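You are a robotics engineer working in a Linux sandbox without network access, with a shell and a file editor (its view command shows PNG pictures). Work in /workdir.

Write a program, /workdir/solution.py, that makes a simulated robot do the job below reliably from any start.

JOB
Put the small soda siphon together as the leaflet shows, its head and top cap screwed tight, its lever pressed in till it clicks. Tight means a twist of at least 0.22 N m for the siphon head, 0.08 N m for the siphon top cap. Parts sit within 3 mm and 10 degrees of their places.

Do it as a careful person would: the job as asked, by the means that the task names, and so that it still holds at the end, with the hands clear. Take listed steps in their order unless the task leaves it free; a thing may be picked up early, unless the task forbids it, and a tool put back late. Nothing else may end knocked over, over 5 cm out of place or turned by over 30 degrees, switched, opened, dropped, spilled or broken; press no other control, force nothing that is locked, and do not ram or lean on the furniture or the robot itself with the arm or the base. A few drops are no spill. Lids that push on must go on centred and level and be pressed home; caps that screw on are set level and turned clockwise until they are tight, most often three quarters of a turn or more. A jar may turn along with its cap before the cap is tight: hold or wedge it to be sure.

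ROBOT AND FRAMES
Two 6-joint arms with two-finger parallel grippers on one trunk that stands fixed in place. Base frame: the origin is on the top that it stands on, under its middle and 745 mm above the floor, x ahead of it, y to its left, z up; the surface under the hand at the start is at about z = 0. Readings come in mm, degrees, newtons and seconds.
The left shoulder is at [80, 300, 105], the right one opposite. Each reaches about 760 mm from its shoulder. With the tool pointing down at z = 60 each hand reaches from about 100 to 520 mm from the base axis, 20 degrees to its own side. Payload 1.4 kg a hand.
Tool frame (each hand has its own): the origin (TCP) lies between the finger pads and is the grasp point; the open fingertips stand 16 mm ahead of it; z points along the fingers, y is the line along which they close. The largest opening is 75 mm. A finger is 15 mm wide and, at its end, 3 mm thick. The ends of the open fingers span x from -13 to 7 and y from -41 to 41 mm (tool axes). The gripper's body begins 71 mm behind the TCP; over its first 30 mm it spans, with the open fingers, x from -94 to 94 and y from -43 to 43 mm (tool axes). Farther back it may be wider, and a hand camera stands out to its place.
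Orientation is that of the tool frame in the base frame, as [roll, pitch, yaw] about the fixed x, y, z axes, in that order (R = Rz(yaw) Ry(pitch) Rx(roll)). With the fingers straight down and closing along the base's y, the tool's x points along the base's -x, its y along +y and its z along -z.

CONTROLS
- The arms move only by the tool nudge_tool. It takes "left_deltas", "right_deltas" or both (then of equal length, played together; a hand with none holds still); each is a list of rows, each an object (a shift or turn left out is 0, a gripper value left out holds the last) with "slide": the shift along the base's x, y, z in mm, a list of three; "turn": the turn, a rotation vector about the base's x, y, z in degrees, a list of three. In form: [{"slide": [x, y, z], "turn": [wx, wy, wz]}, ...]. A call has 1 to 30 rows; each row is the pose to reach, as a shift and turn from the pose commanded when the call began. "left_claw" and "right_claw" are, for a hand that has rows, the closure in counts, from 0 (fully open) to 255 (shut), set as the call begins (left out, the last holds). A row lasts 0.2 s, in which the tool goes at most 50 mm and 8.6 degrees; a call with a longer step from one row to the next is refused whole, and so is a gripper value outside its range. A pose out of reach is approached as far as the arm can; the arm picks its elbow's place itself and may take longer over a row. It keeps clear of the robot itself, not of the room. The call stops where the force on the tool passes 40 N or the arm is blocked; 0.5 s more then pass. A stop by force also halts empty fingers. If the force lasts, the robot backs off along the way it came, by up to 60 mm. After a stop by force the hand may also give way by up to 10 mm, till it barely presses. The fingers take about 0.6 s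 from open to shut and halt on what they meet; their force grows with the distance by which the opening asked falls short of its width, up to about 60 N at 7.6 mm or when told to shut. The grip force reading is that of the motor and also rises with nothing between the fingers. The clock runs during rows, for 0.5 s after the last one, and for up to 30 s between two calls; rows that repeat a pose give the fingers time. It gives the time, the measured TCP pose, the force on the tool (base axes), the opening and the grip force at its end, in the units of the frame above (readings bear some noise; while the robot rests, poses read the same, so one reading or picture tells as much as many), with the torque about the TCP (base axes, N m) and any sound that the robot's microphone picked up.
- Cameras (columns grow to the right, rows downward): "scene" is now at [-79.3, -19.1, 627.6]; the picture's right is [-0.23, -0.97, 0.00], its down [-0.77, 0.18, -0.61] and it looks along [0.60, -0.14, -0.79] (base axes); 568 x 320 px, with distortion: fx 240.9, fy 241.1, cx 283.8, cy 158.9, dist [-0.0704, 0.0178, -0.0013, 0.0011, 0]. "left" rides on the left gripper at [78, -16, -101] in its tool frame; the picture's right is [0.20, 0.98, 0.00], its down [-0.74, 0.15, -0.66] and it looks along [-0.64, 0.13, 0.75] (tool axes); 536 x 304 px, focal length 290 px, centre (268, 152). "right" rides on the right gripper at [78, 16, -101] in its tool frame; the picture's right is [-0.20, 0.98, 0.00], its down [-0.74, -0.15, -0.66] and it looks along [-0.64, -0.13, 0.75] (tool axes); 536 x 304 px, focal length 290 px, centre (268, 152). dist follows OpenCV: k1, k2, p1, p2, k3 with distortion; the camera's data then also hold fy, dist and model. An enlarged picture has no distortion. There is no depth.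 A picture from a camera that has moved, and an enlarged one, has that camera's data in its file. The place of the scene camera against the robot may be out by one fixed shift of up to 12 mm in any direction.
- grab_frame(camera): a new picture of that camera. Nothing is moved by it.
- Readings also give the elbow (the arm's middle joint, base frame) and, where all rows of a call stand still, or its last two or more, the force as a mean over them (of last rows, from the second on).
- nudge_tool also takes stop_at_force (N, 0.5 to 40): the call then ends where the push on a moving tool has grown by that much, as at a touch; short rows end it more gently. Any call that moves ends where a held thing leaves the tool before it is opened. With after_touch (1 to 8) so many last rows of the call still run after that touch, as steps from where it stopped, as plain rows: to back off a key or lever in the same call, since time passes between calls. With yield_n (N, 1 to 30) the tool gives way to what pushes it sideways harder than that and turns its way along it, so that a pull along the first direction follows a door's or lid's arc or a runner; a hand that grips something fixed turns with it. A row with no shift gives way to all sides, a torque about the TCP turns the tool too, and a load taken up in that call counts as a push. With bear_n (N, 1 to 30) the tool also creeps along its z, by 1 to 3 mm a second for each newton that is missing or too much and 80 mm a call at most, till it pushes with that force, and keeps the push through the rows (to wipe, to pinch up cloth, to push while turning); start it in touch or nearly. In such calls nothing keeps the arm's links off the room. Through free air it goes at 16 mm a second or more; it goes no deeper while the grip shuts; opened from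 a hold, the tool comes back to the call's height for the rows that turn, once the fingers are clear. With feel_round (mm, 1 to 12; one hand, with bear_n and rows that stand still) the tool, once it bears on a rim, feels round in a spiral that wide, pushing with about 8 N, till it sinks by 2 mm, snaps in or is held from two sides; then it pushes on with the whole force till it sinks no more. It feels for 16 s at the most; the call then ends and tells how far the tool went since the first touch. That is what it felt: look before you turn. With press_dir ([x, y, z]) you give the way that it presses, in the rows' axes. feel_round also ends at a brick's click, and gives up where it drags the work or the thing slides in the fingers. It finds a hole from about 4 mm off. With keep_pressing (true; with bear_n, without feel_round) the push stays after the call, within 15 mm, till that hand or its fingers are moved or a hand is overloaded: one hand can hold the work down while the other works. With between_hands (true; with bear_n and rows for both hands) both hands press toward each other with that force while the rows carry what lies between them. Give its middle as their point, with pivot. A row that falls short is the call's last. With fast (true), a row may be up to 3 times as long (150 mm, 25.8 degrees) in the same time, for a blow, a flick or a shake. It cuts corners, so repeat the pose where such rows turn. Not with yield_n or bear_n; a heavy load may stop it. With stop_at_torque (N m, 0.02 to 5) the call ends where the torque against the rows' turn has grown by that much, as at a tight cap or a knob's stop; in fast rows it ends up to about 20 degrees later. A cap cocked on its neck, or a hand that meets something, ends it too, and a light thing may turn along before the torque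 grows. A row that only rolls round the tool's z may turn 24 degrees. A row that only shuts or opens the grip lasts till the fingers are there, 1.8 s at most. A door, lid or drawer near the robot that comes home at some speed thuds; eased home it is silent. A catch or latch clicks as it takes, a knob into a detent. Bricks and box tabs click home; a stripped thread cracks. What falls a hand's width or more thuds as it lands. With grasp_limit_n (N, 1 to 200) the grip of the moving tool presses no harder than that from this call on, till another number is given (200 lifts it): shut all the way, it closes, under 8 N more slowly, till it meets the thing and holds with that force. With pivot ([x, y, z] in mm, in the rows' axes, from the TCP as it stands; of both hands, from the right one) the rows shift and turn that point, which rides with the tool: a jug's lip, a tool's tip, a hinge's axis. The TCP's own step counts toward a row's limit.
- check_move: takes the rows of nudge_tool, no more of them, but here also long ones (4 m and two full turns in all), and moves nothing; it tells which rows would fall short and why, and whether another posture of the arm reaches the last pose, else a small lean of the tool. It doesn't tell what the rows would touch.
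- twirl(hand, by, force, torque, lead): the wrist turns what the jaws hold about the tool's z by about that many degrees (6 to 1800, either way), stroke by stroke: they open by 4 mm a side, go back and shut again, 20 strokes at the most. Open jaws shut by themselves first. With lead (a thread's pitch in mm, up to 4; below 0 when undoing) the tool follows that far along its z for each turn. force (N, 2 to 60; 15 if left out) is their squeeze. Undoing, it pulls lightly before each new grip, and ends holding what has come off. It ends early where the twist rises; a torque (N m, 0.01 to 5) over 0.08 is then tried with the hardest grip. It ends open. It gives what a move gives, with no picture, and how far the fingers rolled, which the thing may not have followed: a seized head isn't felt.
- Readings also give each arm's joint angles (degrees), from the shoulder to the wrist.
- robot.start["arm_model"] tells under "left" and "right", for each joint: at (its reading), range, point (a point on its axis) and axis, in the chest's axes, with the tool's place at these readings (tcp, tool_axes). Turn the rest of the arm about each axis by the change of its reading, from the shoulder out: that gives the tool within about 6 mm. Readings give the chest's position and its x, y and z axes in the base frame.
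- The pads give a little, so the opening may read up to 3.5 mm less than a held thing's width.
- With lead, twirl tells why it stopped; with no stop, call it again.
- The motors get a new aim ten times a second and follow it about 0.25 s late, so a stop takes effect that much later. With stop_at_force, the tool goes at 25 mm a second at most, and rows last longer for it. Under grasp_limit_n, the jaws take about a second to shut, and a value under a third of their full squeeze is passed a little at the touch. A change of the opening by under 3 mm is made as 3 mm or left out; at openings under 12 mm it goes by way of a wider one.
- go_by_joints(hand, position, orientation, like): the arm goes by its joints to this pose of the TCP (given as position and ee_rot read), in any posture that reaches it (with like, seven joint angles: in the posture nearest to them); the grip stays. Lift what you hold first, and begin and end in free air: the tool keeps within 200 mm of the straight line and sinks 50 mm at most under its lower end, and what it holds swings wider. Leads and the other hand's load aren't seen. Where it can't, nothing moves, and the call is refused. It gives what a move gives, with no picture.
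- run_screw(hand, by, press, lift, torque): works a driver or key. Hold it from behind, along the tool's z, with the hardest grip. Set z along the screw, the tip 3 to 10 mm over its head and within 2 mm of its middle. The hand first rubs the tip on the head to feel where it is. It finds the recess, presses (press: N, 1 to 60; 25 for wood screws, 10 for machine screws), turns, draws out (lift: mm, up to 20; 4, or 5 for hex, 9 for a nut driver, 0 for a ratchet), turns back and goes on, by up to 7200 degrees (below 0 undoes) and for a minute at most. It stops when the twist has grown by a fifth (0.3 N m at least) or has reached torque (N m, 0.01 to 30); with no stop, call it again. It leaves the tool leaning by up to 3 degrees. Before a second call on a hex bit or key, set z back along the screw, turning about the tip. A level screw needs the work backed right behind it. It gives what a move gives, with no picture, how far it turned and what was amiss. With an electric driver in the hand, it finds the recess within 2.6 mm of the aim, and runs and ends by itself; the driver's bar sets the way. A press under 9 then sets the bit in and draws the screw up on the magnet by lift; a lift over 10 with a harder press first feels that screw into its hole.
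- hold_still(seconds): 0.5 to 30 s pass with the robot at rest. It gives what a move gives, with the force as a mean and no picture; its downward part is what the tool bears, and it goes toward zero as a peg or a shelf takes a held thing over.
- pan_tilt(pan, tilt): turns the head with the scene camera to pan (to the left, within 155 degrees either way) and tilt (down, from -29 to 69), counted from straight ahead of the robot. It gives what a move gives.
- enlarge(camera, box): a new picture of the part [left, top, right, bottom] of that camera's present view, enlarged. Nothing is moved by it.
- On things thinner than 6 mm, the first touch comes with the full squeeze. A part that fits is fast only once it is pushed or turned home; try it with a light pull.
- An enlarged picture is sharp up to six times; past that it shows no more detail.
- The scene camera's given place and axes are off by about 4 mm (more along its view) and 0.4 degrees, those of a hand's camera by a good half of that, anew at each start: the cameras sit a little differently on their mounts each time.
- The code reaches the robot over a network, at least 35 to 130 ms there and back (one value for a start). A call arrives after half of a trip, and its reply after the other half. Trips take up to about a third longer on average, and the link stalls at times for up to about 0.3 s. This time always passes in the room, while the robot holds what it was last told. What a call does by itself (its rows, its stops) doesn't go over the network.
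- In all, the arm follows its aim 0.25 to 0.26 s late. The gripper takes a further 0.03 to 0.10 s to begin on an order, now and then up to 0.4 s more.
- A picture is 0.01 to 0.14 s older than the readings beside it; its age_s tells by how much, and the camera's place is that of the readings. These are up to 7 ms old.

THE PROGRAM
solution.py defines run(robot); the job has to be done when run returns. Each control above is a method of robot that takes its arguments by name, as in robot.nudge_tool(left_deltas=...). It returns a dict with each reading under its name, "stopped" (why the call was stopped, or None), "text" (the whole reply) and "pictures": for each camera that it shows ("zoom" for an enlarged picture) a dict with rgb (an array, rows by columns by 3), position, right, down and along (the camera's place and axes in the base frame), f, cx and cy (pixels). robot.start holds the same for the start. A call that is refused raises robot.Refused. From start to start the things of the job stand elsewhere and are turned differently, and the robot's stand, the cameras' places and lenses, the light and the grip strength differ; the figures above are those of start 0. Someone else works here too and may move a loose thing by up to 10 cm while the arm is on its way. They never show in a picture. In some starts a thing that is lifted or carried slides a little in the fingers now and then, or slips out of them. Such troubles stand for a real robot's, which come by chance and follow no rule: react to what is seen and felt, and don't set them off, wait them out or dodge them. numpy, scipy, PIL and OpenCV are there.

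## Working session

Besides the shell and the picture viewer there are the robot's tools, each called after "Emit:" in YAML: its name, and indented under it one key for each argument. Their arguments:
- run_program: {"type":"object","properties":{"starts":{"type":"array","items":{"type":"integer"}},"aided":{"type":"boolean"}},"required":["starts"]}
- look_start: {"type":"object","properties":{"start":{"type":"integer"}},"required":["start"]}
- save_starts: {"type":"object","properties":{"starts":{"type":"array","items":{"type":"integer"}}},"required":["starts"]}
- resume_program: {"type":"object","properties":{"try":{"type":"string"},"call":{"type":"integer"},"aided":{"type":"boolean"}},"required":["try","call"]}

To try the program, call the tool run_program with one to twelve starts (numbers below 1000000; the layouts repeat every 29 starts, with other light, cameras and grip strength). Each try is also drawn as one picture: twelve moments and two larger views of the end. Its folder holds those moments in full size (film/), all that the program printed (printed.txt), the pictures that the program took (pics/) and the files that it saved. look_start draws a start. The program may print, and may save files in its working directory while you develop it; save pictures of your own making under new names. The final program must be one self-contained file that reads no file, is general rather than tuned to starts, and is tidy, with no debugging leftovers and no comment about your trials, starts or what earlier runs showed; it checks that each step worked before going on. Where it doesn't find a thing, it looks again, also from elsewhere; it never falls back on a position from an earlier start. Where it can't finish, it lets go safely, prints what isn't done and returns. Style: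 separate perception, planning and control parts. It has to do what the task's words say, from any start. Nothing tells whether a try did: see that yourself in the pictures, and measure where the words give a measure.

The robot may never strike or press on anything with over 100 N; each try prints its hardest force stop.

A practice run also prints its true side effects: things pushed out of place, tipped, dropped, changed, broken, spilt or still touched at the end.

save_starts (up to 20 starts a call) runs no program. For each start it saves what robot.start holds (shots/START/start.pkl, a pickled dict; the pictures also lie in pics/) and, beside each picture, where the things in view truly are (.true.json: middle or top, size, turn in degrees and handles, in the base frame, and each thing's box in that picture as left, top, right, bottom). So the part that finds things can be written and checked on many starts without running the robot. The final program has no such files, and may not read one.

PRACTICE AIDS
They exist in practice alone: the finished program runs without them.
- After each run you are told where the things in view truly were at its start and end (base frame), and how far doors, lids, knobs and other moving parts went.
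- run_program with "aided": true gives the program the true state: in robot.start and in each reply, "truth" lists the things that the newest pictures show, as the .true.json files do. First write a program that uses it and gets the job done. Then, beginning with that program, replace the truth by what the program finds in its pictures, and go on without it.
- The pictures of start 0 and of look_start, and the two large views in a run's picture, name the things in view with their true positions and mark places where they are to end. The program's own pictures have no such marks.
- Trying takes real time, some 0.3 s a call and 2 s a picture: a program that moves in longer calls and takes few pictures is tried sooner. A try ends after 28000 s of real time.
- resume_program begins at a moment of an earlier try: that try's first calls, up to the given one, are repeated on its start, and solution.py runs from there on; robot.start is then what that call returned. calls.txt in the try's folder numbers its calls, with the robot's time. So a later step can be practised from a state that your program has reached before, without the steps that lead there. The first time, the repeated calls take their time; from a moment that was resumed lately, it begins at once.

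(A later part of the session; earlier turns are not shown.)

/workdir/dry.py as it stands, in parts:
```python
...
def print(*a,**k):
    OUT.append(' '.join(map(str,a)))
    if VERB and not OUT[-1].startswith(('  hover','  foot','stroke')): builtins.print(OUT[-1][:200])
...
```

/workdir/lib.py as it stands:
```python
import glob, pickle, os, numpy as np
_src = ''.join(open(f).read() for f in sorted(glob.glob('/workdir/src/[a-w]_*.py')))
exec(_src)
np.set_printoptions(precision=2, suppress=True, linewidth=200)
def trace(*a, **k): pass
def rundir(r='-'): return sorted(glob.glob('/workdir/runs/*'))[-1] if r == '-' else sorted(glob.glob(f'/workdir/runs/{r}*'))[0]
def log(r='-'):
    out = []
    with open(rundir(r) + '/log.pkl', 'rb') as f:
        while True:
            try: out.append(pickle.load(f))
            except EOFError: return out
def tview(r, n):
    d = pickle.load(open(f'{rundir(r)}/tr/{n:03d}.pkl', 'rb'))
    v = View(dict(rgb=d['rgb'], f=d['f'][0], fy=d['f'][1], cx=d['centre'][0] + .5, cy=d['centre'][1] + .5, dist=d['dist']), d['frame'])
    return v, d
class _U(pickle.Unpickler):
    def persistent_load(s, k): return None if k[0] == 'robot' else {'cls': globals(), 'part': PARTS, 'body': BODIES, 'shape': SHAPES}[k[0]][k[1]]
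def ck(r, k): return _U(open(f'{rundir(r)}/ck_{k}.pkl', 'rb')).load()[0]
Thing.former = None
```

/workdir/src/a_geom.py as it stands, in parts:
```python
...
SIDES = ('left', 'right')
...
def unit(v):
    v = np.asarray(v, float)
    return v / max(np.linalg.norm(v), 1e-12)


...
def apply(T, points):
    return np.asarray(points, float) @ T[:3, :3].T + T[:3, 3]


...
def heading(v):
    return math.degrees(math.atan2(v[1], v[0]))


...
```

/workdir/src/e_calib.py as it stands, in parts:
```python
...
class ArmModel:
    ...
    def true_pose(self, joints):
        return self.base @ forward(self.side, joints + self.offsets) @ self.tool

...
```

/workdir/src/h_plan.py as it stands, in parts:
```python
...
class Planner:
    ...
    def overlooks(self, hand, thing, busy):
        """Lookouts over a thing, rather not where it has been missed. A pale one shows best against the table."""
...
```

View /workdir/tmp/a.png

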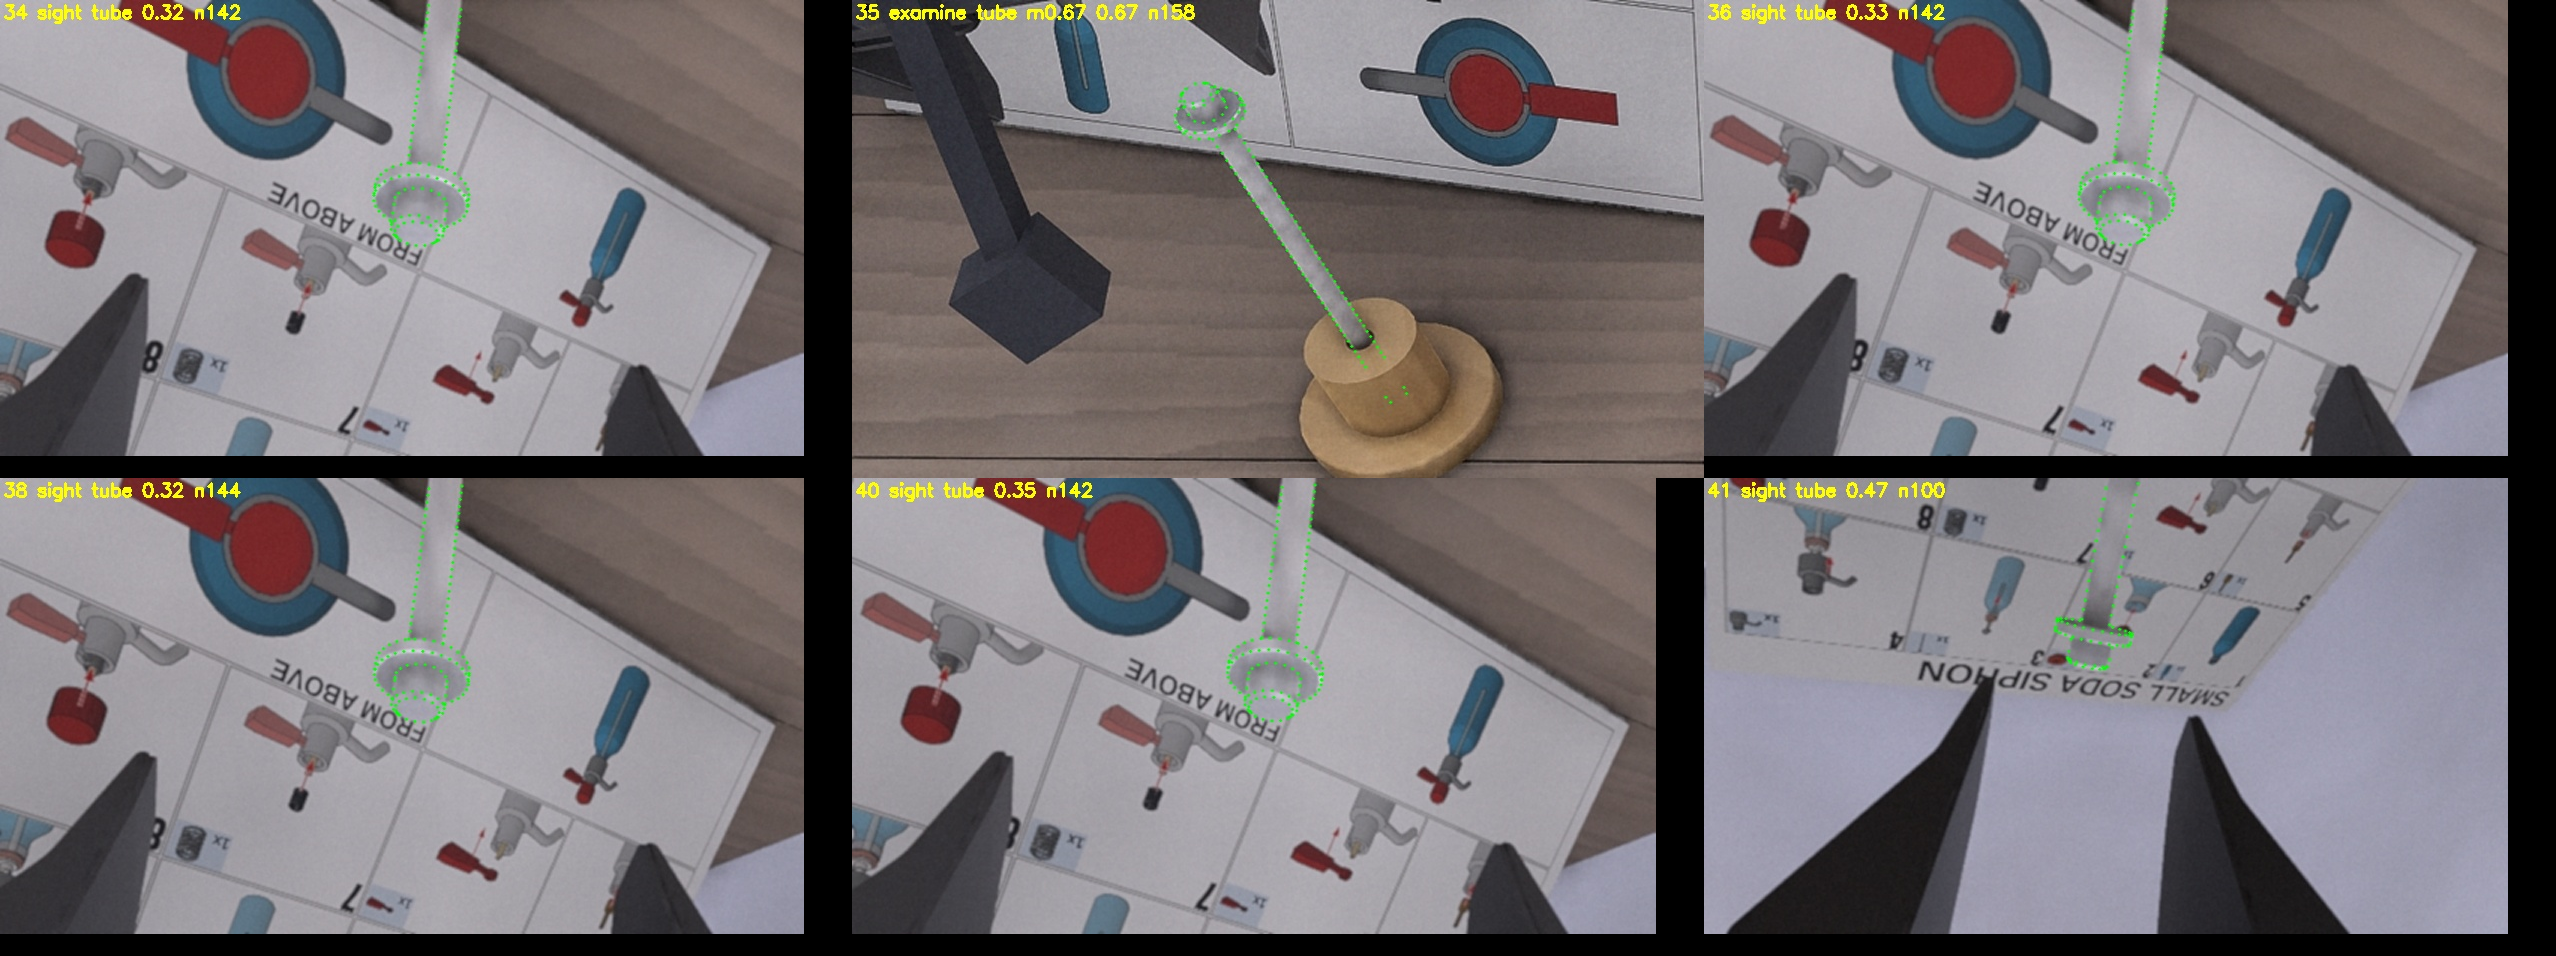

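```bash
cd /workdir; cat src/f_scene.py; cat src/f_survey.py
```

```text
# =====================================================================================
# Perception: what is known of the table and the things on it
# =====================================================================================

def disc(radius):
    return cv2.getStructuringElement(cv2.MORPH_ELLIPSE, (2 * radius + 1, 2 * radius + 1))


class Ground:
    """A map of the table. What is neither bare top nor beyond an open edge counts as clutter of some height."""

    CELL, CORNER, SIZE = 5.0, np.array([-300.0, -900.0]), (290, 370)
    CLUTTER_HEIGHT = 300.0

    def __init__(self):
        cells = np.stack(np.meshgrid(*map(np.arange, self.SIZE), indexing='ij'), -1)
        self.points = np.dstack([self.CORNER + self.CELL * cells, np.zeros(self.SIZE)])
        self.ahead = (np.abs(self.points[..., 0] - 270) < 130) & (np.abs(self.points[..., 1]) < 200)
        self.bare = np.zeros(self.SIZE, bool)
        self.inset, self.room, self.walls = None, None, []

    def lookup(self, grid, points):
        cells = np.moveaxis((np.asarray(points)[..., :2] - self.CORNER) / self.CELL, -1, 0)
        return ndimage.map_coordinates(grid, cells.reshape(2, -1), order=1, mode='nearest').reshape(cells.shape[1:])

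    def distance(self, p):
        return np.maximum(self.lookup(self.room, p), p[..., 2] - self.CLUTTER_HEIGHT)

    def _signed(self, mask):
        return self.CELL * (ndimage.distance_transform_edt(mask) - ndimage.distance_transform_edt(~mask))

    def learn(self, view):
        """Add the bare top that a wide view shows, and find the table's edges."""
        seen = view.holds(view.project(self.points))
        warmth = view.sample(view.tints(0.8), self.points)[..., 0]
        warm = seen & (warmth > np.median(warmth[seen & self.ahead]) - 0.12)
        labels, _ = ndimage.label(cv2.morphologyEx(warm.astype(np.uint8), cv2.MORPH_OPEN, disc(3)))
        self.bare |= labels == 1 + np.argmax(np.bincount(labels[self.ahead], minlength=2)[1:])
        closed = cv2.morphologyEx(self.bare.astype(np.uint8), cv2.MORPH_CLOSE, disc(10))
        free = self.bare | (cv2.erode(closed, disc(5)) > 0) | (self.points[..., 0] < 40)
        for base in ARM_BASE.values():
            free |= np.linalg.norm(self.points[..., :2] - base[:2], axis=2) < 120
        self.walls, hull = [], cv2.convexHull(np.argwhere(self.bare).astype(np.int32))
        for plane, shade in self._edges(hull, np.where(seen, view.sample(view.tone(0.8), self.points)[..., 0], np.nan)):
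            if shade < -0.22:
                self.walls.append(plane)
            else:
                free |= self.points @ plane[:3] + plane[3] < 25
        free = cv2.morphologyEx(free.astype(np.uint8), cv2.MORPH_CLOSE, disc(5)) > 0
        top = cv2.fillConvexPoly(np.zeros(self.SIZE, np.uint8), hull[..., ::-1].copy(), 1) > 0
        self.room, self.inset = self._signed(free), self._signed(np.pad((top & free)[1:-1, 1:-1], 1))

    def _edges(self, hull, brightness):
        """The table's long straight edges as planes that face inward, each with the shade beyond it: a wall's sign."""
        hull = cv2.approxPolyDP(hull, 2.5, True)[:, 0]
        corners = np.c_[self.CORNER + self.CELL * hull, np.zeros(len(hull))]
        for a, b in zip(corners, np.roll(corners, 1, 0)):
            inward = unit(cross(EZ, b - a))
            inward *= np.sign(inward @ (corners.mean(0) - a))
            points = a + _spaced(norm(b - a), 10)[:, None] * (b - a)
            points = points[self.lookup(self.bare.astype(float), points + 20 * inward) > 0.5]
            shade = self.lookup(brightness, points - 15 * inward) - self.lookup(brightness, points - 70 * inward)
            if np.isfinite(shade).sum() >= 28:
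                yield np.append(inward, -inward @ a), np.nanmedian(shade)


class Thing:
    """A thing as last seen: its pose T on the table, or in_hand in the tool's frame, and how far off that may be.
    It is dim while a find awaits a close look, suspect if it may be gone, and tumbled if it may lie any way up.
    While it is lost, the arms still keep clear of its former pose. Its misses are the lines of sight along which a
    hand's camera has failed to make it out."""

    def __init__(self, body):
        self.body, self.name, self.shape, self.part = body, body.name, body.shape, PARTS.get(body.name)
        self.T = self.former = self.in_hand = self.landmark = self.scene_ray = None
        self.doubt, self.decoys, self.misses = 0.0, [], []
        self.dim = self.suspect = self.tumbled = self.oriented = False

    @property
    def standing(self):
        return self.T[2, 2] > 0.98

    @property
    def centre(self):
        return apply(self.T, self.body.centre)

    def place(self, T, doubt):
        self.T, self.doubt, self.former, self.scene_ray, self.suspect = T, doubt, None, None, False

    def lose(self):
        if self.dim and self.T is not None:
            self.decoys.append(self.centre)
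        else:
            self.former = self.T
        self.T = self.landmark = self.scene_ray = None
        self.shape, self.suspect, self.oriented, self.tumbled = self.body.shape, False, False, True


def settled(body, T):
    """T laid on the table in the nearest of the body's resting poses."""
    if body.round:
        rest = min(body.rests, key=lambda rest: abs(rest[2, 2] - T[2, 2]))
        up = rest[2, :3] if abs(rest[2, 2]) > 0.99 else rot_z(heading(T[2, :3]) - heading(rest[2, :3])) @ rest[2, :3]
    else:
        rest = max(body.rests, key=lambda rest: rest[2, :3] @ T[2, :3])
        up = rest[2, :3]
    centre = apply(T, body.centre)
    return shifted(turned(T, align(T[:3, :3] @ up, EZ), centre), EZ * (apply(rest, body.centre) - centre)[2])


class World:
    """The table, the things, and the parts that have been fitted, each with its pose on the bottle."""

    def __init__(self):
        self.ground = Ground()
        self.things = {name: Thing(body) for name, body in BODIES.items()}
        self.bottle = self.things['bottle']
        self.fitted = {}

    def loose(self):
        return [thing for thing in self.things.values() if thing.T is not None and thing.name not in self.fitted]

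    def obstacles(self, ignore=()):
        """The balls of each thing on the table, lost ones too, with a margin for the doubt about its place."""
        poses = [(thing, thing.former if thing.T is None else thing.T)
                 for thing in self.things.values() if thing.name not in ignore]
        return [(moved_balls(T, self.own_balls(thing)), thing.doubt / 3) for thing, T in poses if T is not None]

    def supposing(self, name, T):
        """A copy to plan in, with one thing elsewhere."""
        twin = copy.copy(self)
        twin.things = {key: copy.copy(thing) for key, thing in self.things.items()}
        twin.bottle = twin.things['bottle']
        twin.things[name].place(T, 2.0)
        return twin

    def fit(self, thing, T):
        """Take down that a part sits on the siphon at about a pose. The bottle's own x follows the spout."""
        if thing.name == 'head':
            self.bottle.T = pose(self.bottle.T[:3, 3], rot_z(heading(T[:3, 0])))
        thing.T = thing.former = thing.landmark = thing.scene_ray = None
        spin = 180 if thing.name == 'lever' else heading(T[:3, 0]) - heading(self.bottle.T[:3, 0])
        self.fitted[thing.name] = pose((0, 0, max(T[2, 3], thing.part.seat)), rot_z(spin))

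    def unfit(self, thing):
        del self.fitted[thing.name]
        thing.lose()

    def members(self):
        return {'bottle': np.eye(4), **self.fitted}

    def siphon_shape(self, without=None):
        """The siphon as it looks now, with only those edges whose places are certain."""
        hidden = [without] + [name for cover, names in COVERED.items() if cover in self.fitted for name in names]
        shown = {name: T for name, T in self.members().items() if name not in hidden}
        covers = [(SHAPES[hull], shown.pop(name)) for name, hull in WITH_PLAY.items() if name in shown]
        members = [(SHAPES['hub' if name == 'head' and not self.bottle.oriented else name], T)
                   for name, T in shown.items()]
        top = max(T[2, 3] + BODIES[name].balls[:, 2].max() for name, T in shown.items() if name != 'plunger')
        return Group(members, covers, (0, 0, top - 3))

    def own_balls(self, thing):
        """The balls that cover a thing, in its own frame. The bottle has those of its parts, too."""
        if thing is self.bottle:
            return np.vstack([moved_balls(T, BODIES[name].balls) for name, T in self.members().items()])
        return thing.body.balls

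    def balls_of(self, thing):
        return moved_balls(thing.T, self.own_balls(thing))


# =====================================================================================
# Perception: searching the table for things
# =====================================================================================

BASE_PLATES = [(x, side * y, 0, 16) for side in (-1, 1) for x in (28, 60, 92) for y in range(210, 400, 22)]
ROBOT_BALLS = np.array(BASE_PLATES + [(0, 0, z, 52) for z in (0, 40)] + [(-z / 8, 0, z, 32) for z in range(60, 420, 30)]
                       + [(*base[:2], z, 52) for base in ARM_BASE.values() for z in (20, 60, 100)], float)


def likeness(tints, tint):
    """Which tints, taken against the table's, are of a thing's kind."""
    along, across = (tints @ axis / (tint @ tint) for axis in (tint, np.array([-tint[1], tint[0]])))
    return (along > 0.5) & (along < 2.2) & (np.abs(across) < 0.14 * along + 0.04 / norm(tint))


class Survey:
    """Finds things by their colour, and makes sure of them by their shape."""

    def __init__(self, eyes):
        self.eyes, self.world, self.ground = eyes, eyes.world, eyes.world.ground

    def against_table(self, view):
        """A view's tints, less those of the bare table round about."""
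        tints, points = view.tints(0.6 if view.dist is not None else 1.0), self.ground.points[self.ground.bare]
        points = points[view.holds(view.project(points)) & ((points - view.eye) @ view.frame[:3, 2] > 50)]
        if len(points) < 20:
            return tints * 0
        tints = tints - np.median(view.sample(tints, points[::1 + len(points) // 5000]), 0)
        bare = (np.linalg.norm(tints, axis=2) < 0.11).astype(np.float32)
        weight = cv2.blur(bare, (61, 61)) + 0.02
        return tints - cv2.blur(tints * bare[..., None], (61, 61)) / weight[..., None]

    def in_the_way(self, thing):
        """The balls of the robot and of the other things."""
        others = [self.world.balls_of(one) for one in self.world.loose() if one is not thing]
        return np.vstack([ROBOT_BALLS] + [hand.arm_balls() for hand in self.eyes.hands.values()] + others)

    def spots(self, view, thing):
        """The pixels at the middles of the patches that could be a thing, the likeliest first."""
        body, tints = thing.body, self.against_table(view)
        mask = likeness(tints, body.tint)
        if not body.vivid:
            mask &= ~view.shadow(self.in_the_way(thing), 5.0)
            mask &= ~ndimage.binary_dilation(np.linalg.norm(tints, axis=2) > 0.5, iterations=2)
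        else:
            for one in self.world.loose():
                if one is not thing and one.body.tint @ body.tint > 0:
                    mask &= ~view.shadow(self.world.balls_of(one), 2.0)
        mask = cv2.morphologyEx(mask.astype(np.uint8), cv2.MORPH_CLOSE, disc(1))
        _, _, stats, middles = cv2.connectedComponentsWithStats(mask)
        found = []
        for pixels, middle in zip(stats[1:, cv2.CC_STAT_AREA], middles[1:]):
            point = view.on_level(middle, min(body.centre[2], body.area / 100))
            share = pixels / view.scale(point) ** 2 / body.area
            near = min(norm((point - base)[:2]) for base in ARM_BASE.values()) < 720
            if near and pixels >= 3 and 0.2 < share < 3.5 and self.ground.lookup(self.ground.inset, point) > 4:
                found.append((abs(math.log(share)), middle))
        return [middle for _, middle in sorted(found, key=lambda spot: spot[0])[:4]]

    def examine(self, camera, thing, usual, unusual=()):
        """Fit a thing near any of some guessed poses, in an enlarged view. Gives a merit by edges and colour, too."""
        body, reach = thing.body, 8 + thing.body.radius / 5
        shape = (self.world.siphon_shape() if thing is self.world.bottle else body.shape).around(body.centre)
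        corners = [corners_of(moved_balls(T, self.world.own_balls(thing))) for T in [*usual, *unusual]]
        view = self.eyes.picture(camera, np.vstack(corners), reach)
        view.covers = [(Balls(self.in_the_way(thing)), np.eye(4))]
        K = stiffness(reach, 1.5, 15, rise=1.0)
        fits = [locate([view], shape, guesses, reach, K, tries=min(8, 2 * len(guesses)))
                for guesses in (usual, unusual) if guesses]
        fit = fits[-1] if fits[-1].score > fits[0].score + 0.06 else fits[0]
        merit = fit.score * min(1.0, fit.count / 20) * self.plausibility(view, thing, fit.T)
        trace(f'examine {thing.name} m{merit:.2f}', view, [(shape, fit.T)], fit)  # dev
        return merit, fit.T

    def plausibility(self, view, thing, T):
        """How far a fit can be believed: it has the thing's colour, table round it if low, and has not misled yet."""
        body, tints, others = thing.body, self.against_table(view), self.in_the_way(thing)
        balls = moved_balls(T, body.balls)
        inner = balls[~Balls(others).hides(balls[:, :3], view.eye), :3]
        patches = cv2.dilate(likeness(tints, body.tint).astype(np.float32), disc(math.ceil(view.scale(T[:3, 3]))))
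        coloured = view.sample(patches, inner).mean() if len(inner) else 0.0
        ring = view.shadow(balls, 12.0) & ~view.shadow(balls, 4.0) & ~view.shadow(others, 3.0)
        bare = np.mean(np.linalg.norm(tints[ring], axis=1) < 0.11) if ring.any() and balls[:, 2].max() < 30 else 1.0
        misled = sum(norm(apply(T, body.centre) - decoy) < 30 + body.radius / 2 for decoy in thing.decoys)
        print(f'  # examine coloured {coloured:.2f} bare {bare:.2f}')  # dev
        return min(1.0, 0.3 + coloured) * min(1.0, 0.3 + bare ** 2) * 0.6 ** misled

    @staticmethod
    def guesses(view, body, pixel, rests):
        found = []
        for rest in rests:
            centre = view.on_level(pixel, apply(rest, body.centre)[2])
            for yaw in (0,) if body.round and abs(rest[2, 2]) > 0.99 else range(0, 360, 15):
                T = pose(rotation=rot_z(yaw)) @ rest
                found.append(shifted(T, centre - apply(T, body.centre)))
        return found

    def search(self, camera, view, thing):
        """Look for a thing in a view: if it has been found dimly, then only near there. Tells whether it was found."""
        body, stand, trials = thing.body, self.world.things['stand'], []
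        kinds = [body.usual, body.unusual] if thing.tumbled else [body.usual]
        if thing.name == 'tube':
            kinds, trials = [body.unusual], [[[stand.T @ body.usual[0]]]] if stand.T is not None else []
        pixels = self.spots(view, thing)
        if thing.T is not None:
            pixels = [pixel for pixel in pixels
                      if norm(view.on_level(pixel, thing.centre[2]) - thing.centre) < 45 + body.radius]
            pixels.append(view.project(thing.centre))
        trials += [[self.guesses(view, body, pixel, rests) for rests in kinds] for pixel in pixels]
        best, needed = (0.0, None), 0.25 if thing.name in ('tube', 'spring') else 0.3
        for guesses in trials:
            best = max(best, self.examine(camera, thing, *guesses), key=lambda result: result[0])
            if best[0] > needed + 0.25:
                break
        if best[0] > needed:
            self.eyes.note(thing, settled(body, best[1]), camera, view)
            if thing.name == 'tube' and thing.standing:
                thing.tumbled = False
            thing.dim = thing is self.world.bottle or bool(body.unusual) and (thing.tumbled or best[0] < needed + 0.22)
        return best[0] > needed

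    def find(self, camera, things, closely=False):
        """Search a camera's whole view for some things, and if asked its enlarged parts. Gives those still missing."""
        view = self.eyes.picture(camera)
        things = [thing for thing in things if not self.search(camera, view, thing)]
        for x, y in itertools.product((130, 430), (0, 330, -330)) if closely else ():
            if things:
                view = self.eyes.picture(camera, [(x + 170 * a, y + 180 * b, 0) for a in (-1, 1) for b in (-1, 1)])
                things = [thing for thing in things if not self.search(camera, view, thing)]
        return things

    def vanished(self):
        """The things whose places the scene camera shows to be bare now."""
        view = self.eyes.picture('scene')
        tints, gone = self.against_table(view), []
        for thing in self.world.loose():
            points, screen = apply(thing.T, thing.body.balls[:, :3]), Balls(self.in_the_way(thing) + (0, 0, 0, 8))
            clear = view.holds(view.project(points)) & ~screen.hides(points, view.eye)
            if thing.name != 'tube' and clear.mean() > 0.6:
                alike = likeness(tints * 1.4, thing.body.tint) | likeness(tints, thing.body.tint)
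                near = ndimage.binary_dilation(alike, iterations=2)
                if view.sample(near.astype(np.float32), points[clear]).mean() < 0.4:
                    gone.append(thing)
        return gone


class Coverage:
    """What is left of the chance that a missing thing lies at each point of the table, after the views so far."""

    def __init__(self, survey):
        self.survey, self.eyes, ground = survey, survey.eyes, survey.ground
        points = ground.points[::4, ::4][ground.inset[::4, ::4] > 5] + 8 * EZ
        reach = np.min([np.linalg.norm(points - base, axis=1) for base in ARM_BASE.values()], 0)
        self.points = points[(reach < 700) & (Balls(survey.in_the_way(None)).distance(points) > 0)]
        known = Balls([(0, 0, 0, 0)] + [(*thing.centre, 0) for thing in survey.world.loose()])
        self.chances = 1 / (1 + (known.distance(self.points) / 250) ** 4)

    def _framed(self, name, joints=None):
        """A camera as it stands, or in a posture of its arm, and the points that its picture holds from near enough."""
        camera = copy.copy(self.eyes.camera(name))
        if joints is not None:
            camera.frame = self.eyes.hands[name].model.true_pose(joints) @ self.eyes.mounts[name]
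        rays = camera.eye - self.points
        near = np.linalg.norm(rays, axis=1) < (2 * rays[:, 2] if name == 'scene' else min(520.0, 2 * rays[0, 2]))
        return camera, np.flatnonzero(near & camera.holds(camera.project(self.points), 12))

    def _shown(self, name, joints=None):
        camera, held = self._framed(name, joints)
        arms = [hand.arm_balls(joints if hand.side == name else None) for hand in self.eyes.hands.values()]
        things = [self.eyes.world.balls_of(thing) for thing in self.eyes.world.loose()]
        screen = np.vstack([ROBOT_BALLS] + arms + things) + (0, 0, 0, 10 if name == 'scene' else 2)
        return held[~Balls(screen).hides(self.points[held], camera.eye)]

    def discount(self, name, joints=None):
        self.chances[self._shown(name, joints)] *= 0.15

    def best_view(self, postures):
        """Of some (side, posture), the one from which that hand's camera would show most; None if little is left."""
        likely = sorted(postures, key=lambda posture: -self.chances[self._framed(*posture)[1]].sum())[:150]
        gains = [self.chances[self._shown(*posture)].sum() for posture in likely]
        return likely[int(np.argmax(gains))] if max(gains, default=0) > 1.5 else None
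```

```bash
cd /workdir; cat src/d_vision.py; cat src/x_dev.py; cat exp.py
```

```text
# =====================================================================================
# Perception: fitting shapes to the edges in pictures
# =====================================================================================

TONES = np.array([[0.3, 0.5, 0.2], [1.1, -1.1, 0.0], [0.65, 0.65, -1.3]], np.float32).T
TINTS = np.array([[1, 0, -1], [-0.5, 1, -0.5]], np.float32).T
CIRCLE = np.array([direction(angle) for angle in range(0, 360, 30)])


class View:
    """A picture with its camera. The camera's frame has x to the right, y down and z along the view."""

    def __init__(self, picture, frame=None):
        self.rgb = np.ascontiguousarray(picture['rgb'])
        self.frame = self.given_frame(picture) if frame is None else frame
        self.f = np.array([picture['f'], picture.get('fy', picture['f'])], float)
        self.centre = np.array([picture['cx'], picture['cy']], float) - 0.5
        self.dist = np.array(picture['dist'], float) if picture.get('dist') is not None else None
        self.size = np.array(self.rgb.shape[1::-1])
        self.covers = []
        self._tone = {}

    @staticmethod
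    def given_frame(picture):
        u, _, vt = np.linalg.svd(np.array([picture['right'], picture['down'], picture['along']], float).T)
        return pose(picture['position'], u @ vt)

    @property
    def eye(self):
        return self.frame[:3, 3]

    def project(self, points):
        p = (np.asarray(points, float) - self.eye) @ self.frame[:3, :3]
        xy = p[..., :2] / np.maximum(p[..., 2:], 1.0)
        if self.dist is not None:
            k1, k2, p1, p2, k3 = self.dist
            x, y = xy[..., 0], xy[..., 1]
            r2 = np.minimum(x * x + y * y, 4.0)
            scale = 1 + r2 * (k1 + r2 * (k2 + r2 * k3))
            xy = np.stack([x * scale + 2 * p1 * x * y + p2 * (r2 + 2 * x * x),
                           y * scale + p1 * (r2 + 2 * y * y) + 2 * p2 * x * y], -1)
        return xy * self.f + self.centre

    def ray(self, pixel):
        xy = (np.asarray(pixel, float) - self.centre) / self.f
        if self.dist is not None:
            xy = cv2.undistortPoints(xy.reshape(1, 1, 2), np.eye(3), self.dist).ravel()
        return unit(self.frame[:3, :3] @ np.append(xy, 1.0))

    def on_level(self, pixel, height):
        d = self.ray(pixel)
        return self.eye + d * (height - self.eye[2]) / min(d[2], -1e-3)

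    def depth(self, point):
        return float((point - self.eye) @ self.frame[:3, 2])

    def scale(self, point):
        """Pixels to the millimetre."""
        return self.f[0] / max(self.depth(point), 20.0)

    def holds(self, pixels, border=3):
        return np.all((pixels >= border) & (pixels <= self.size - 1 - border), -1)

    def smooth(self, blur):
        if blur not in self._tone:
            self._tone[blur] = cv2.GaussianBlur(self.rgb.astype(np.float32), (0, 0), blur) + 25.0
        return self._tone[blur]

    def tone(self, blur):
        """Brightness and two colour differences, all relative, so that the exposure matters little."""
        return np.log(self.smooth(blur)) @ TONES

    def tints(self, blur):
        """How warm and how green each pixel is."""
        return np.log(self.smooth(blur) - 15) @ TINTS

    def sample(self, picture, points):
        """A picture's values, in this view, at some points."""
        pixels = self.project(points).astype(np.float32)
        values = cv2.remap(picture, pixels if pixels.ndim == 3 else pixels[None], None, cv2.INTER_LINEAR)
        return values if pixels.ndim == 3 else values[0]

    def shadow(self, balls, grow):
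        """The pixels that some balls cover, grown by so many millimetres."""
        mask = np.zeros(self.size[::-1], np.uint8)
        for ball in balls:
            if self.depth(ball[:3]) > ball[3] and angle_between(ball[:3] - self.eye, self.frame[:3, 2]) < 62:
                rim = self.project(ball[:3] + (ball[3] + grow) * CIRCLE @ align(EZ, ball[:3] - self.eye).T)
                cv2.fillConvexPoly(mask, np.round(rim).astype(np.int32), 1)
        return mask > 0


class Edges:
    """The edges of a shape that one view should show."""

    def __init__(self, view, shape, T, spacing=5.0, covers=()):
        step = max(spacing / view.scale(apply(T, shape.middle)), 0.25)
        points, tangents, weights = shape.edges(apply(inv(T), view.eye), step)
        world = apply(T, points)
        keep = view.holds(view.project(world)) & ((world - view.eye) @ view.frame[:3, 2] > 5)
        for cover, where in list(covers) + view.covers:
            back = inv(where)
            if keep.any():
                keep[keep] = ~cover.hides(apply(back, world[keep]), apply(back, view.eye))
        self.view, self.points, self.tangents, self.weights = view, points[keep], tangents[keep], weights[keep]

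    def __len__(self):
        return len(self.points)

    def pixels(self, T):
        """Where the edge points lie in the picture, and the normals there."""
        at = self.view.project(apply(T, self.points))
        along = self.view.project(apply(T, self.points + 0.05 * self.tangents)) - at
        along /= np.maximum(np.linalg.norm(along, axis=1)[:, None], 1e-9)
        return at, np.c_[-along[:, 1], along[:, 0]]

    def search(self, T, reach):
        """Along each normal: the offset of the likeliest edge in the picture, and how clear that edge is."""
        at, normals = self.pixels(T)
        steps = np.arange(-math.ceil(reach) - 1.0, math.ceil(reach) + 1.01, 0.5)
        picture = self.view.smooth(0.8 if reach < 5 else 1.2)
        profile = 0
        for slide in (-2.0, 0.0, 2.0):
            beside = at + slide * np.c_[normals[:, 1], -normals[:, 0]]
            grid = beside[:, None] + steps[None, :, None] * normals[:, None]
            profile = profile + cv2.remap(picture, grid.astype(np.float32), None, cv2.INTER_LINEAR,
                                          borderMode=cv2.BORDER_REPLICATE) / 3
        slope = np.linalg.norm(((profile[:, 2:] - profile[:, :-2]) / profile.mean(1, keepdims=True)) @ TONES, axis=2)
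        peak = (slope[:, 1:-1] >= slope[:, :-2]) & (slope[:, 1:-1] > slope[:, 2:])
        clear = slope[:, 1:-1] ** 2 / (slope[:, 1:-1] ** 2 + 0.035 ** 2)
        best = np.argmax(peak * np.sqrt(slope[:, 1:-1]) * clear * np.exp(-(steps[2:-2] / reach) ** 2), 1)
        i = np.arange(len(at))
        a, b, c = slope[i, best], slope[i, best + 1], slope[i, best + 2]
        offset = steps[2:-2][best] + 0.25 * np.clip((a - c) / np.minimum(a - 2 * b + c, -1e-9), -1, 1)
        return at + offset[:, None] * normals, normals, clear[i, best] * peak[i, best]


class Fit:
    """A fitted pose, with the share of its edges that were found and its covariance (shift, turn)."""

    def __init__(self, T, score=0.0, count=0, covariance=None):
        self.T, self.score, self.count = T, score, count
        self.covariance = np.eye(6) * 1e4 if covariance is None else covariance

    @property
    def position(self):
        return self.T[:3, 3]

    @property
    def axis(self):
        return self.T[:3, 2]


def stiffness(shift=10.0, lean=5.0, spin=10.0, axis=EZ, rise=None):
    """The weight of a guess at a pose, from its spread across and along an axis."""
    along = np.outer(axis, axis)
    across = np.eye(3) - along
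    K = np.zeros((6, 6))
    K[:3, :3] = across / shift ** 2 + along / (shift if rise is None else rise) ** 2
    K[3:, 3:] = across / lean ** 2 + along / spin ** 2
    return K


def refine(views, shape, start, guess=None, K=None, reaches=(8, 5, 3, 2, 1.5), covers=()):
    """Move a shape till its edges lie on those of the pictures. The guess, with its weight K, steadies it."""
    T = start.copy()
    guess = start if guess is None else guess
    K = stiffness() if K is None else K
    H = K
    for reach in reaches:
        edges = [e for e in (Edges(v, shape, T, covers=covers) for v in views) if len(e) > 3]
        if not edges:
            return Fit(T)
        for _ in range(2):
            marks = [e.search(T, reach) for e in edges]
            for _ in range(3):
                middle = apply(T, shape.middle)
                H = K.copy()
                g = K @ np.r_[apply(guess, shape.middle) - middle, rotvec(guess[:3, :3] @ T[:3, :3].T)]
                for e, (target, normals, clear) in zip(edges, marks):
                    world = apply(T, e.points)
                    at = e.view.project(world)
                    miss = ((target - at) * normals).sum(1)
                    moves = [e.view.project(world + 0.01 * d) - at for d in np.eye(3)]
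                    push = np.stack([(move * normals).sum(1) * 100 for move in moves], 1)
                    J = np.c_[push, np.radians(np.cross(world - middle, push))]
                    spread = 0.3 * reach
                    w = e.weights * clear / (1 + (miss / spread) ** 2) ** 2 / (spread + 0.5) ** 2
                    H += (J.T * w) @ J
                    g += J.T @ (w * miss)
                step = np.linalg.solve(H, g)
                T = shifted(turned(T, rot(step[3:]), middle), step[:3])
    score, count = judge(views, shape, T, covers)
    return Fit(T, score, count, np.linalg.inv(H))


def judge(views, shape, T, covers=()):
    """The share of a shape's edges that the pictures show in their places, and the number looked for."""
    found = total = 0.0
    for e in (Edges(v, shape, T, covers=covers) for v in views):
        if len(e):
            target, normals, clear = e.search(T, 3.0)
            miss = ((target - e.pixels(T)[0]) * normals).sum(1)
            found += float((e.weights * clear * np.exp(-(miss / 1.3) ** 2)).sum())
            total += float(e.weights.sum())
    return found / max(total, 8.0), total


def direction_maps(view, shrink):
    """For eight directions: how much like an edge across that direction each pixel of the shrunk picture is."""
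    key = ('directions', shrink)
    if key not in view._tone:
        tone = cv2.resize(view.tone(0.8 if shrink < 2 else 1.2), None, fx=1 / shrink, fy=1 / shrink,
                          interpolation=cv2.INTER_AREA)
        gx, gy = (cv2.Sobel(tone, cv2.CV_32F, *d, scale=1 / 8) for d in ((1, 0), (0, 1)))
        xx, yy, xy = (gx * gx).sum(2), (gy * gy).sum(2), (gx * gy).sum(2)
        maps = []
        for a in np.arange(8) * np.pi / 8:
            across = (xx - yy) * math.cos(2 * a) + 2 * xy * math.sin(2 * a)
            likeness = np.maximum(across / (xx + yy + 0.035 ** 2), 0) ** 1.5
            widened = cv2.dilate(likeness.astype(np.float32), np.ones((2, 2), np.uint8))
            maps.append(cv2.GaussianBlur(widened, (0, 0), 0.8))
        view._tone[key] = maps
    return view._tone[key]


def slide_search(view, shape, T, reach, shrink=2, covers=(), keep=2):
    """Slide a shape's edges over the picture by up to reach millimetres; gives the best (score, pose) pairs."""
    edges = Edges(view, shape, T, spacing=3.0 * shrink, covers=covers)
    if len(edges) < 8:
        return []
    middle = apply(T, shape.middle)
    n = min(int(reach * view.scale(middle) / shrink) + 1, 150)
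    maps = [cv2.copyMakeBorder(m, n + 1, n + 1, n + 1, n + 1, cv2.BORDER_CONSTANT, value=0.15)
            for m in direction_maps(view, shrink)]
    at, normals = edges.pixels(T)
    bins = np.round(np.arctan2(normals[:, 1], normals[:, 0]) * 8 / np.pi).astype(int) % 8
    total = np.zeros((2 * n + 1, 2 * n + 1), np.float32)
    for (x, y), b, w in zip(np.round((at + 0.5) / shrink).astype(int), bins, edges.weights):
        total += np.float32(w) * maps[b][y + 1:y + 2 * n + 2, x + 1:x + 2 * n + 2]
    total /= edges.weights.sum()
    found = []
    for _ in range(keep):
        y, x = np.unravel_index(np.argmax(total), total.shape)
        ray = view.ray(view.project(middle) + shrink * np.array([x - n, y - n]))
        found.append((float(total[y, x]), shifted(T, view.eye + ray * norm(middle - view.eye) - middle)))
        total[max(y - 3, 0):y + 4, max(x - 3, 0):x + 4] = 0
    return found


def locate(views, shape, guesses, reach, K, covers=(), tries=4, shrink=2):
    """Find a shape near any of the guessed poses. The first view is searched, and all of them fit it."""
    starts = [(score, T, guess) for guess in guesses
              for score, T in slide_search(views[0], shape, guess, reach, shrink, covers)]
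    starts.sort(key=lambda s: -s[0])
    fits = [refine(views, shape, T, guess, K, covers=covers) for _, T, guess in starts[:tries]]
    return max(fits, key=lambda f: f.score, default=Fit(guesses[0]))


def spin_search(views, shape, T):
    """Turn a shape about its z. Gives the best fit if no other turn comes near it, or else None."""
    def glimpse(view, T):
        shrink = int(np.clip(round(0.8 * view.scale(apply(T, shape.middle))), 2, 5))
        edges = Edges(view, shape, T, spacing=2.0 * shrink)
        if not len(edges):
            return 0.0
        at, normals = edges.pixels(T)
        x, y = (at / shrink).astype(int).T
        bins = np.round(np.arctan2(normals[:, 1], normals[:, 0]) * 8 / np.pi).astype(int) % 8
        return float(edges.weights @ (np.array(direction_maps(view, shrink))[bins, y, x] - 0.25))

    def evidence(fit):
        return fit.count * (fit.score - 0.3)

    poses = [T @ pose(rotation=rot_z(turn)) for turn in range(0, 360, 2)]
    glimpses = np.array([sum(glimpse(view, T) for view in views) for T in poses])
    peaks = np.flatnonzero(glimpses == ndimage.maximum_filter1d(glimpses, 15, mode='wrap'))
    fits = [refine(views, shape, poses[k], K=stiffness(0.15, 0.3, 4)) for k in peaks[np.argsort(-glimpses[peaks])[:4]]]
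    best, second = sorted(fits + [Fit(T)], key=evidence, reverse=True)[:2]
    print('   spin', [(round(heading(f.T[:3, 0]), 1), round(evidence(f)), round(f.score, 2), round(float(f.covariance[5, 5]) ** 0.5, 2)) for f in fits])  # dev
    return best if evidence(best) > 5 + 1.5 * max(evidence(second), 0) else None


import pickle, os, builtins
np.set_printoptions(precision=2, suppress=True, linewidth=200)
_f = open('out.txt', 'w')
def print(*a, **k):
    builtins.print(*a, file=_f, flush=True, **k)
os.makedirs('tr', exist_ok=True); _n = [0]
def trace(tag, view, items, fit=None):
    _n[0] += 1; k = 1.5
    im = cv2.resize(view.rgb[..., ::-1], None, fx=k, fy=k, interpolation=cv2.INTER_CUBIC)
    for shape, T in items:
        e = Edges(view, shape, T, spacing=6)
        if len(e):
            for p in e.pixels(T)[0]: cv2.circle(im, tuple(int(v) for v in np.round(((p+.5)*k-.5)*16)), 14, (0,255,0), -1, cv2.LINE_AA, 4)
    text = f'{_n[0]} {tag}' + (f' {fit.score:.2f} n{fit.count:.0f}' if fit else '')
    cv2.putText(im, text, (3, 18), 0, 0.6, (0,255,255), 2); cv2.imwrite(f'tr/{_n[0]:03d}.jpg', im)
    pickle.dump(dict(tag=tag, rgb=view.rgb, frame=view.frame, f=view.f, centre=view.centre, dist=view.dist, poses=[T for _, T in items], covers=[T for _, T in view.covers], fit=fit and (fit.score, fit.T)), open(f'tr/{_n[0]:03d}.pkl', 'wb'))
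    print('  #', text, *([fit.position, 'axis', np.degrees(fit.axis[:2])] if fit else []))
NAMES = {'bottle':'small siphon bottle','seal':'neck seal','tube':'dip tube','head':'siphon head','plunger':'valve plunger','lever':'siphon lever','spring':'valve spring','cap':'siphon top cap'}
def state(hand, tag=''):
    r = hand.link.readings
    print(f'{tag} t{r["clock"]} {hand.side} p', hand.pose[:3,3], 'lag', hand.lag, 'E', hand.effort(twisting=True), 'F', hand.force, 'M', hand.torque, 'w', hand.opening, r[hand.side+'_grip_force'], r['stopped'] if 'stopped' in r else '', {k: v for k, v in r.items() if not k.startswith(('left', 'right', 'chest', 'head pan', 'clock', 'text', 'pictures', 'stopped', 'truth'))})
_calls = [0]; _call = Link.call; _truth = {}
def _counted(self, tool, **a):
    r = _call(self, tool, **a); _calls[0] += 1
    if r.get('heard'): print('  SOUND', _calls[0], r['heard'])
    if r.get('stopped'): print('  STOPPED', _calls[0], r['stopped'])
    for t in r.get('truth') or []:
        o = _truth.get(t['name'])
        if o is None or norm(np.subtract(o['centre'], t['centre'])) > 30: pass
        _truth[t['name']] = t
    return r
Link.call = _counted
class _P(pickle.Pickler):
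    def persistent_id(s, o):
        if isinstance(o, type) and globals().get(o.__name__) is o and o.__module__ == Link.__module__: return ('cls', o.__name__)
        if isinstance(o, Part) and PARTS[o.name] is o: return ('part', o.name)
        if isinstance(o, Body): return ('body', o.name)
        if isinstance(o, Shape):
            for k, v in SHAPES.items():
                if v is o: return ('shape', k)
        if o is s.robot: return ('robot', 0)
class _U(pickle.Unpickler):
    def persistent_load(s, k): return s.robot if k[0] == 'robot' else {'cls': globals(), 'part': PARTS, 'body': BODIES, 'shape': SHAPES}[k[0]][k[1]]
import time; _t0 = time.time()
def checkpoint(job, title):
    m = job.mover; k = 12 - len(job.steps)
    if k and not os.path.exists(f'ck_{k}.pkl'):
        for v in m.eyes.whole.values(): v._tone = {}
        m.link.call('hold_still', seconds=0.5)
        with open(f'ck_{k}.pkl', 'wb') as f:
            p = _P(f); p.robot = m.link.robot; p.dump((m, _calls[0]))
    print(f'===== STEP {k} {title}: call {_calls[0]} clock {m.link.readings["clock"]} real {time.time() - _t0:.0f} cpu {time.process_time():.0f}')
def resume(robot, run, k):
    import glob
    with open(glob.glob(f'/workdir/runs/{run}/ck_{k}.pkl')[0], 'rb') as f:
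        u = _U(f); u.robot = robot; m, _calls[0] = u.load()
    real = globals()['Mover']; globals()['Mover'] = lambda robot: m
    job = Job(robot); globals()['Mover'] = real; job.steps = job.steps[k:]
    return job
_log = open('log.pkl', 'wb'); _send = Hand.send
def _logged(self, aims, **o):
    a0, q0 = self.aim, self.read; r = _send(self, aims, **o)
    pickle.dump(dict(side=self.side, a0=a0, q0=q0, aims=np.array(aims), q=self.read, F=self.force, M=self.torque, load=self.load and self.load.name, stopped=r['stopped'], o=o, w=self.opening, t=r['clock']), _log); _log.flush()
    return r
Hand.send = _logged
DROP = []; Thing.former = None
_travel = Hand.travel
def _dropping(self, corners, speed=36.0):
    if self.load is not None and self.load.name in DROP:
        DROP.remove(self.load.name)
        path = np.vstack([between_joints(a, b, 8.0)[1:] for a, b in zip(corners, corners[1:])])
        rng = np.random.default_rng(int(abs(path.sum()) * 10)); k = int(len(path) * rng.uniform(0.1, 1.0))
        self.follow([self.aim] + list(path[:max(2, k)]), speed); claw = self.claw
        print('DROPPING', self.load.name, (self.pose @ self.load.in_hand)[:3, 3])
        self.set_claw(max(0, round(255 * (1 - (self.opening + 12) / 75)))); self.send([self.aim] * 2); self.set_claw(claw); self.send([self.aim] * 3)
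        raise Trouble('dropped on purpose: ' + self.load.name)
    return _travel(self, corners, speed)
Hand.travel = _dropping
_run = run
def run(robot):
    import traceback
    try: (resume(robot, *RESUME).run if RESUME else lambda: _run(robot))()
    except Exception: print(traceback.format_exc()); builtins.print(traceback.format_exc()[-600:])
    builtins.print('\n'.join(l[:110] for l in open('out.txt').read().split('\n') if l.startswith(('Trouble', 'Not done', 'The siphon', '  STOPPED', 'no click', 'Traceback'))))
RESUME = None
```

```bash
cd /workdir; cat > x6.py <<'E'
from lib import *
m = ck('091_start195', 3)
tube = m.world.things['tube']; hand = m.hands['left']
print(tube.T[:3,3], tube.doubt, tube.misses)
def show():
    for o in m.planner.overlooks(hand, tube, None)[:40]:
        cam = hand.model.true_pose(o.plan) @ m.eyes.mounts['left']
        s = unit(apply(tube.T, tube.shape.middle) - cam[:3,3])
        print(round(o.merit,1), s, round(heading(s)), o.plan)
show()
v, d = tview('091_start195', 34)
print(unit(apply(tube.T, tube.shape.middle) - v.eye))
for side in SIDES: print(side, len(m.planner.overlooks(m.hands[side], tube, None)))
E
python3 x6.py
```

```text
[358.76 363.79  12.  ] 6.0 []
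-4.1 [ 0.79  0.29 -0.55] 20 [  8.97 -18.75  92.94  72.11  -4.37  -6.21]
-4.2 [ 0.83  0.07 -0.55] 5 [ 17.09 -17.94  92.21  73.01   8.22  13.24]
-4.6 [ 0.69  0.48 -0.55] 35 [  1.31 -16.13  90.71  75.02 -16.32 -25.78]
-4.7 [ 0.82 -0.15 -0.55] -10 [ 24.03 -13.86  88.55  77.63  19.16  32.9 ]
-5.7 [ 0.69  0.26 -0.67] 21 [ 9.89 -7.07 79.12 83.19 -3.21 -5.86]
-6.2 [ 0.74  0.07 -0.67] 6 [14.4  -6.61 78.62 83.76  4.79 11.95]
-6.8 [ 0.54  0.64 -0.55] 50 [ -4.51 -10.51  85.59  81.49 -25.69 -45.67]
-9.2 [ 0.79  0.27 -0.55] 19 [  7.35 -22.99  87.78  81.61  -5.24  -7.58]
-10.1 [ 0.84  0.06 -0.55] 4 [ 21.36 -21.7   86.76  82.85  10.44  16.94]
[ 0.78  0.29 -0.55]
left 9
right 0
```

```bash
cd /workdir; for f in runs/0[6-9]*/out.txt; do grep -H "sight tube 0\.[0-3]" $f | awk '{print $1,$3,$6,$7,$8,$9,$10,$11}' ; done | sed 's/runs.//; s/.out.txt://' | sort -k3 | awk '$3<0.37' | head -70
```

```text
074_start38 70 0.05 n274 [ 342.16 -569.85 2.97]
088_start165 572 0.09 n56 [ 113.86 -359.17 3.39]
088_start165 148 0.09 n56 [ 114.65 -378.75 3.35]
088_start165 74 0.11 n56 [ 111.81 -413.89 3.93]
088_start165 231 0.11 n56 [ 113.62 -353.28 3.69]
088_start165 303 0.11 n76 [ 30.4 -312.7 3.7]
088_start165 511 0.16 n73 [ 199.87 -164.92 3.37]
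073_start38 164 0.18 n70 [102.97 407.27 3.75] axis
088_start165 558 0.24 n139 [401.02 306.61 12.2 ]
088_start165 165 0.24 n230 [479.8 499.88 7.48] axis
088_start165 323 0.26 n130 [394.14 307.34 12.04] axis
088_start165 54 0.26 n144 [399.44 305.98 12.31] axis
088_start165 526 0.26 n150 [402.46 305.8 12.26] axis
088_start165 246 0.27 n128 [399.36 306.81 12.13] axis
088_start165 483 0.27 n134 [400.54 306.55 11.91] axis
088_start165 447 0.27 n138 [400.52 306.83 11.87] axis
088_start165 416 0.27 n144 [401.01 307.66 11.97] axis
088_start165 564 0.27 n147 [400.81 306.06 11.89] axis
088_start165 410 0.29 n126 [400.33 307.39 11.76] axis
088_start165 520 0.29 n137 [400.7 307.58 11.96] axis
088_start165 174 0.29 n138 [400.24 305.11 11.71] axis
088_start165 140 0.29 n143 [399.26 306.62 11.93] axis
088_start165 180 0.29 n144 [400.65 306.32 12.07] axis
088_start165 286 0.29 n144 [400.79 306.3 11.74] axis
088_start165 253 0.29 n145 [399.83 306.33 12.03] axis
088_start165 210 0.29 n146 [400.06 306.27 11.88] axis
088_start165 373 0.29 n146 [400.65 306.25 11.75] axis
088_start165 490 0.29 n152 [401.23 306.33 12.07] axis
088_start165 110 0.29 n218 [457.39 482.83 14.73] axis
088_start165 341 0.29 n226 [455.45 485.8 16.81] axis
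088_start165 352 0.29 n230 [ 640.03 -350.79 11.57]
088_start165 363 0.30 n137 [400.32 306.78 11.89] axis
088_start165 453 0.30 n144 [400.06 306.61 11.96] axis
088_start165 329 0.30 n146 [401.84 306.41 12.09] axis
088_start165 502 0.30 n224 [457.26 481.17 16.5 ]
088_start165 264 0.30 n224 [458.3 481.66 15.73] axis
088_start165 385 0.30 n226 [456.58 484.79 16.8 ]
088_start165 50 0.31 n122 [400.02 306.63 11.72] axis
088_start165 133 0.31 n124 [399.19 306.16 11.92] axis
088_start165 191 0.31 n225 [458.39 480.94 16.55] axis
088_start165 428 0.31 n227 [459.57 478.93 15.24] axis
091_start195 34 0.32 n142 [358.57 368.49 12.02] axis
088_start165 41 0.32 n142 [399.48 306.54 11.97] axis
091_start195 38 0.32 n144 [358.68 368.78 12.01] axis
088_start165 466 0.32 n225 [456.6 481.24 17.21] axis
091_start195 36 0.33 n142 [358.21 368.72 12.1 ]
088_start165 369 0.33 n290 [ 600.19 -536.61 13.54]
088_start165 45 0.34 n122 [398.95 307.06 12.23] axis
071_start33 48 0.35 n142 [355.02 216.66 12.11] axis
091_start195 40 0.35 n142 [358.59 369.04 12. ]
088_start165 81 0.35 n195 [ 334.42 -172.64 8.34]
090_start178 38 0.36 n148 [351.25 216.22 11.62] axis
076_start49 40 0.36 n150 [402.93 306.18 12.05] axis
088_start165 435 0.36 n205 [ 636.48 -345.37 14.04]
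088_start165 540 0.36 n207 [ 634.18 -343.22 15.48]
```

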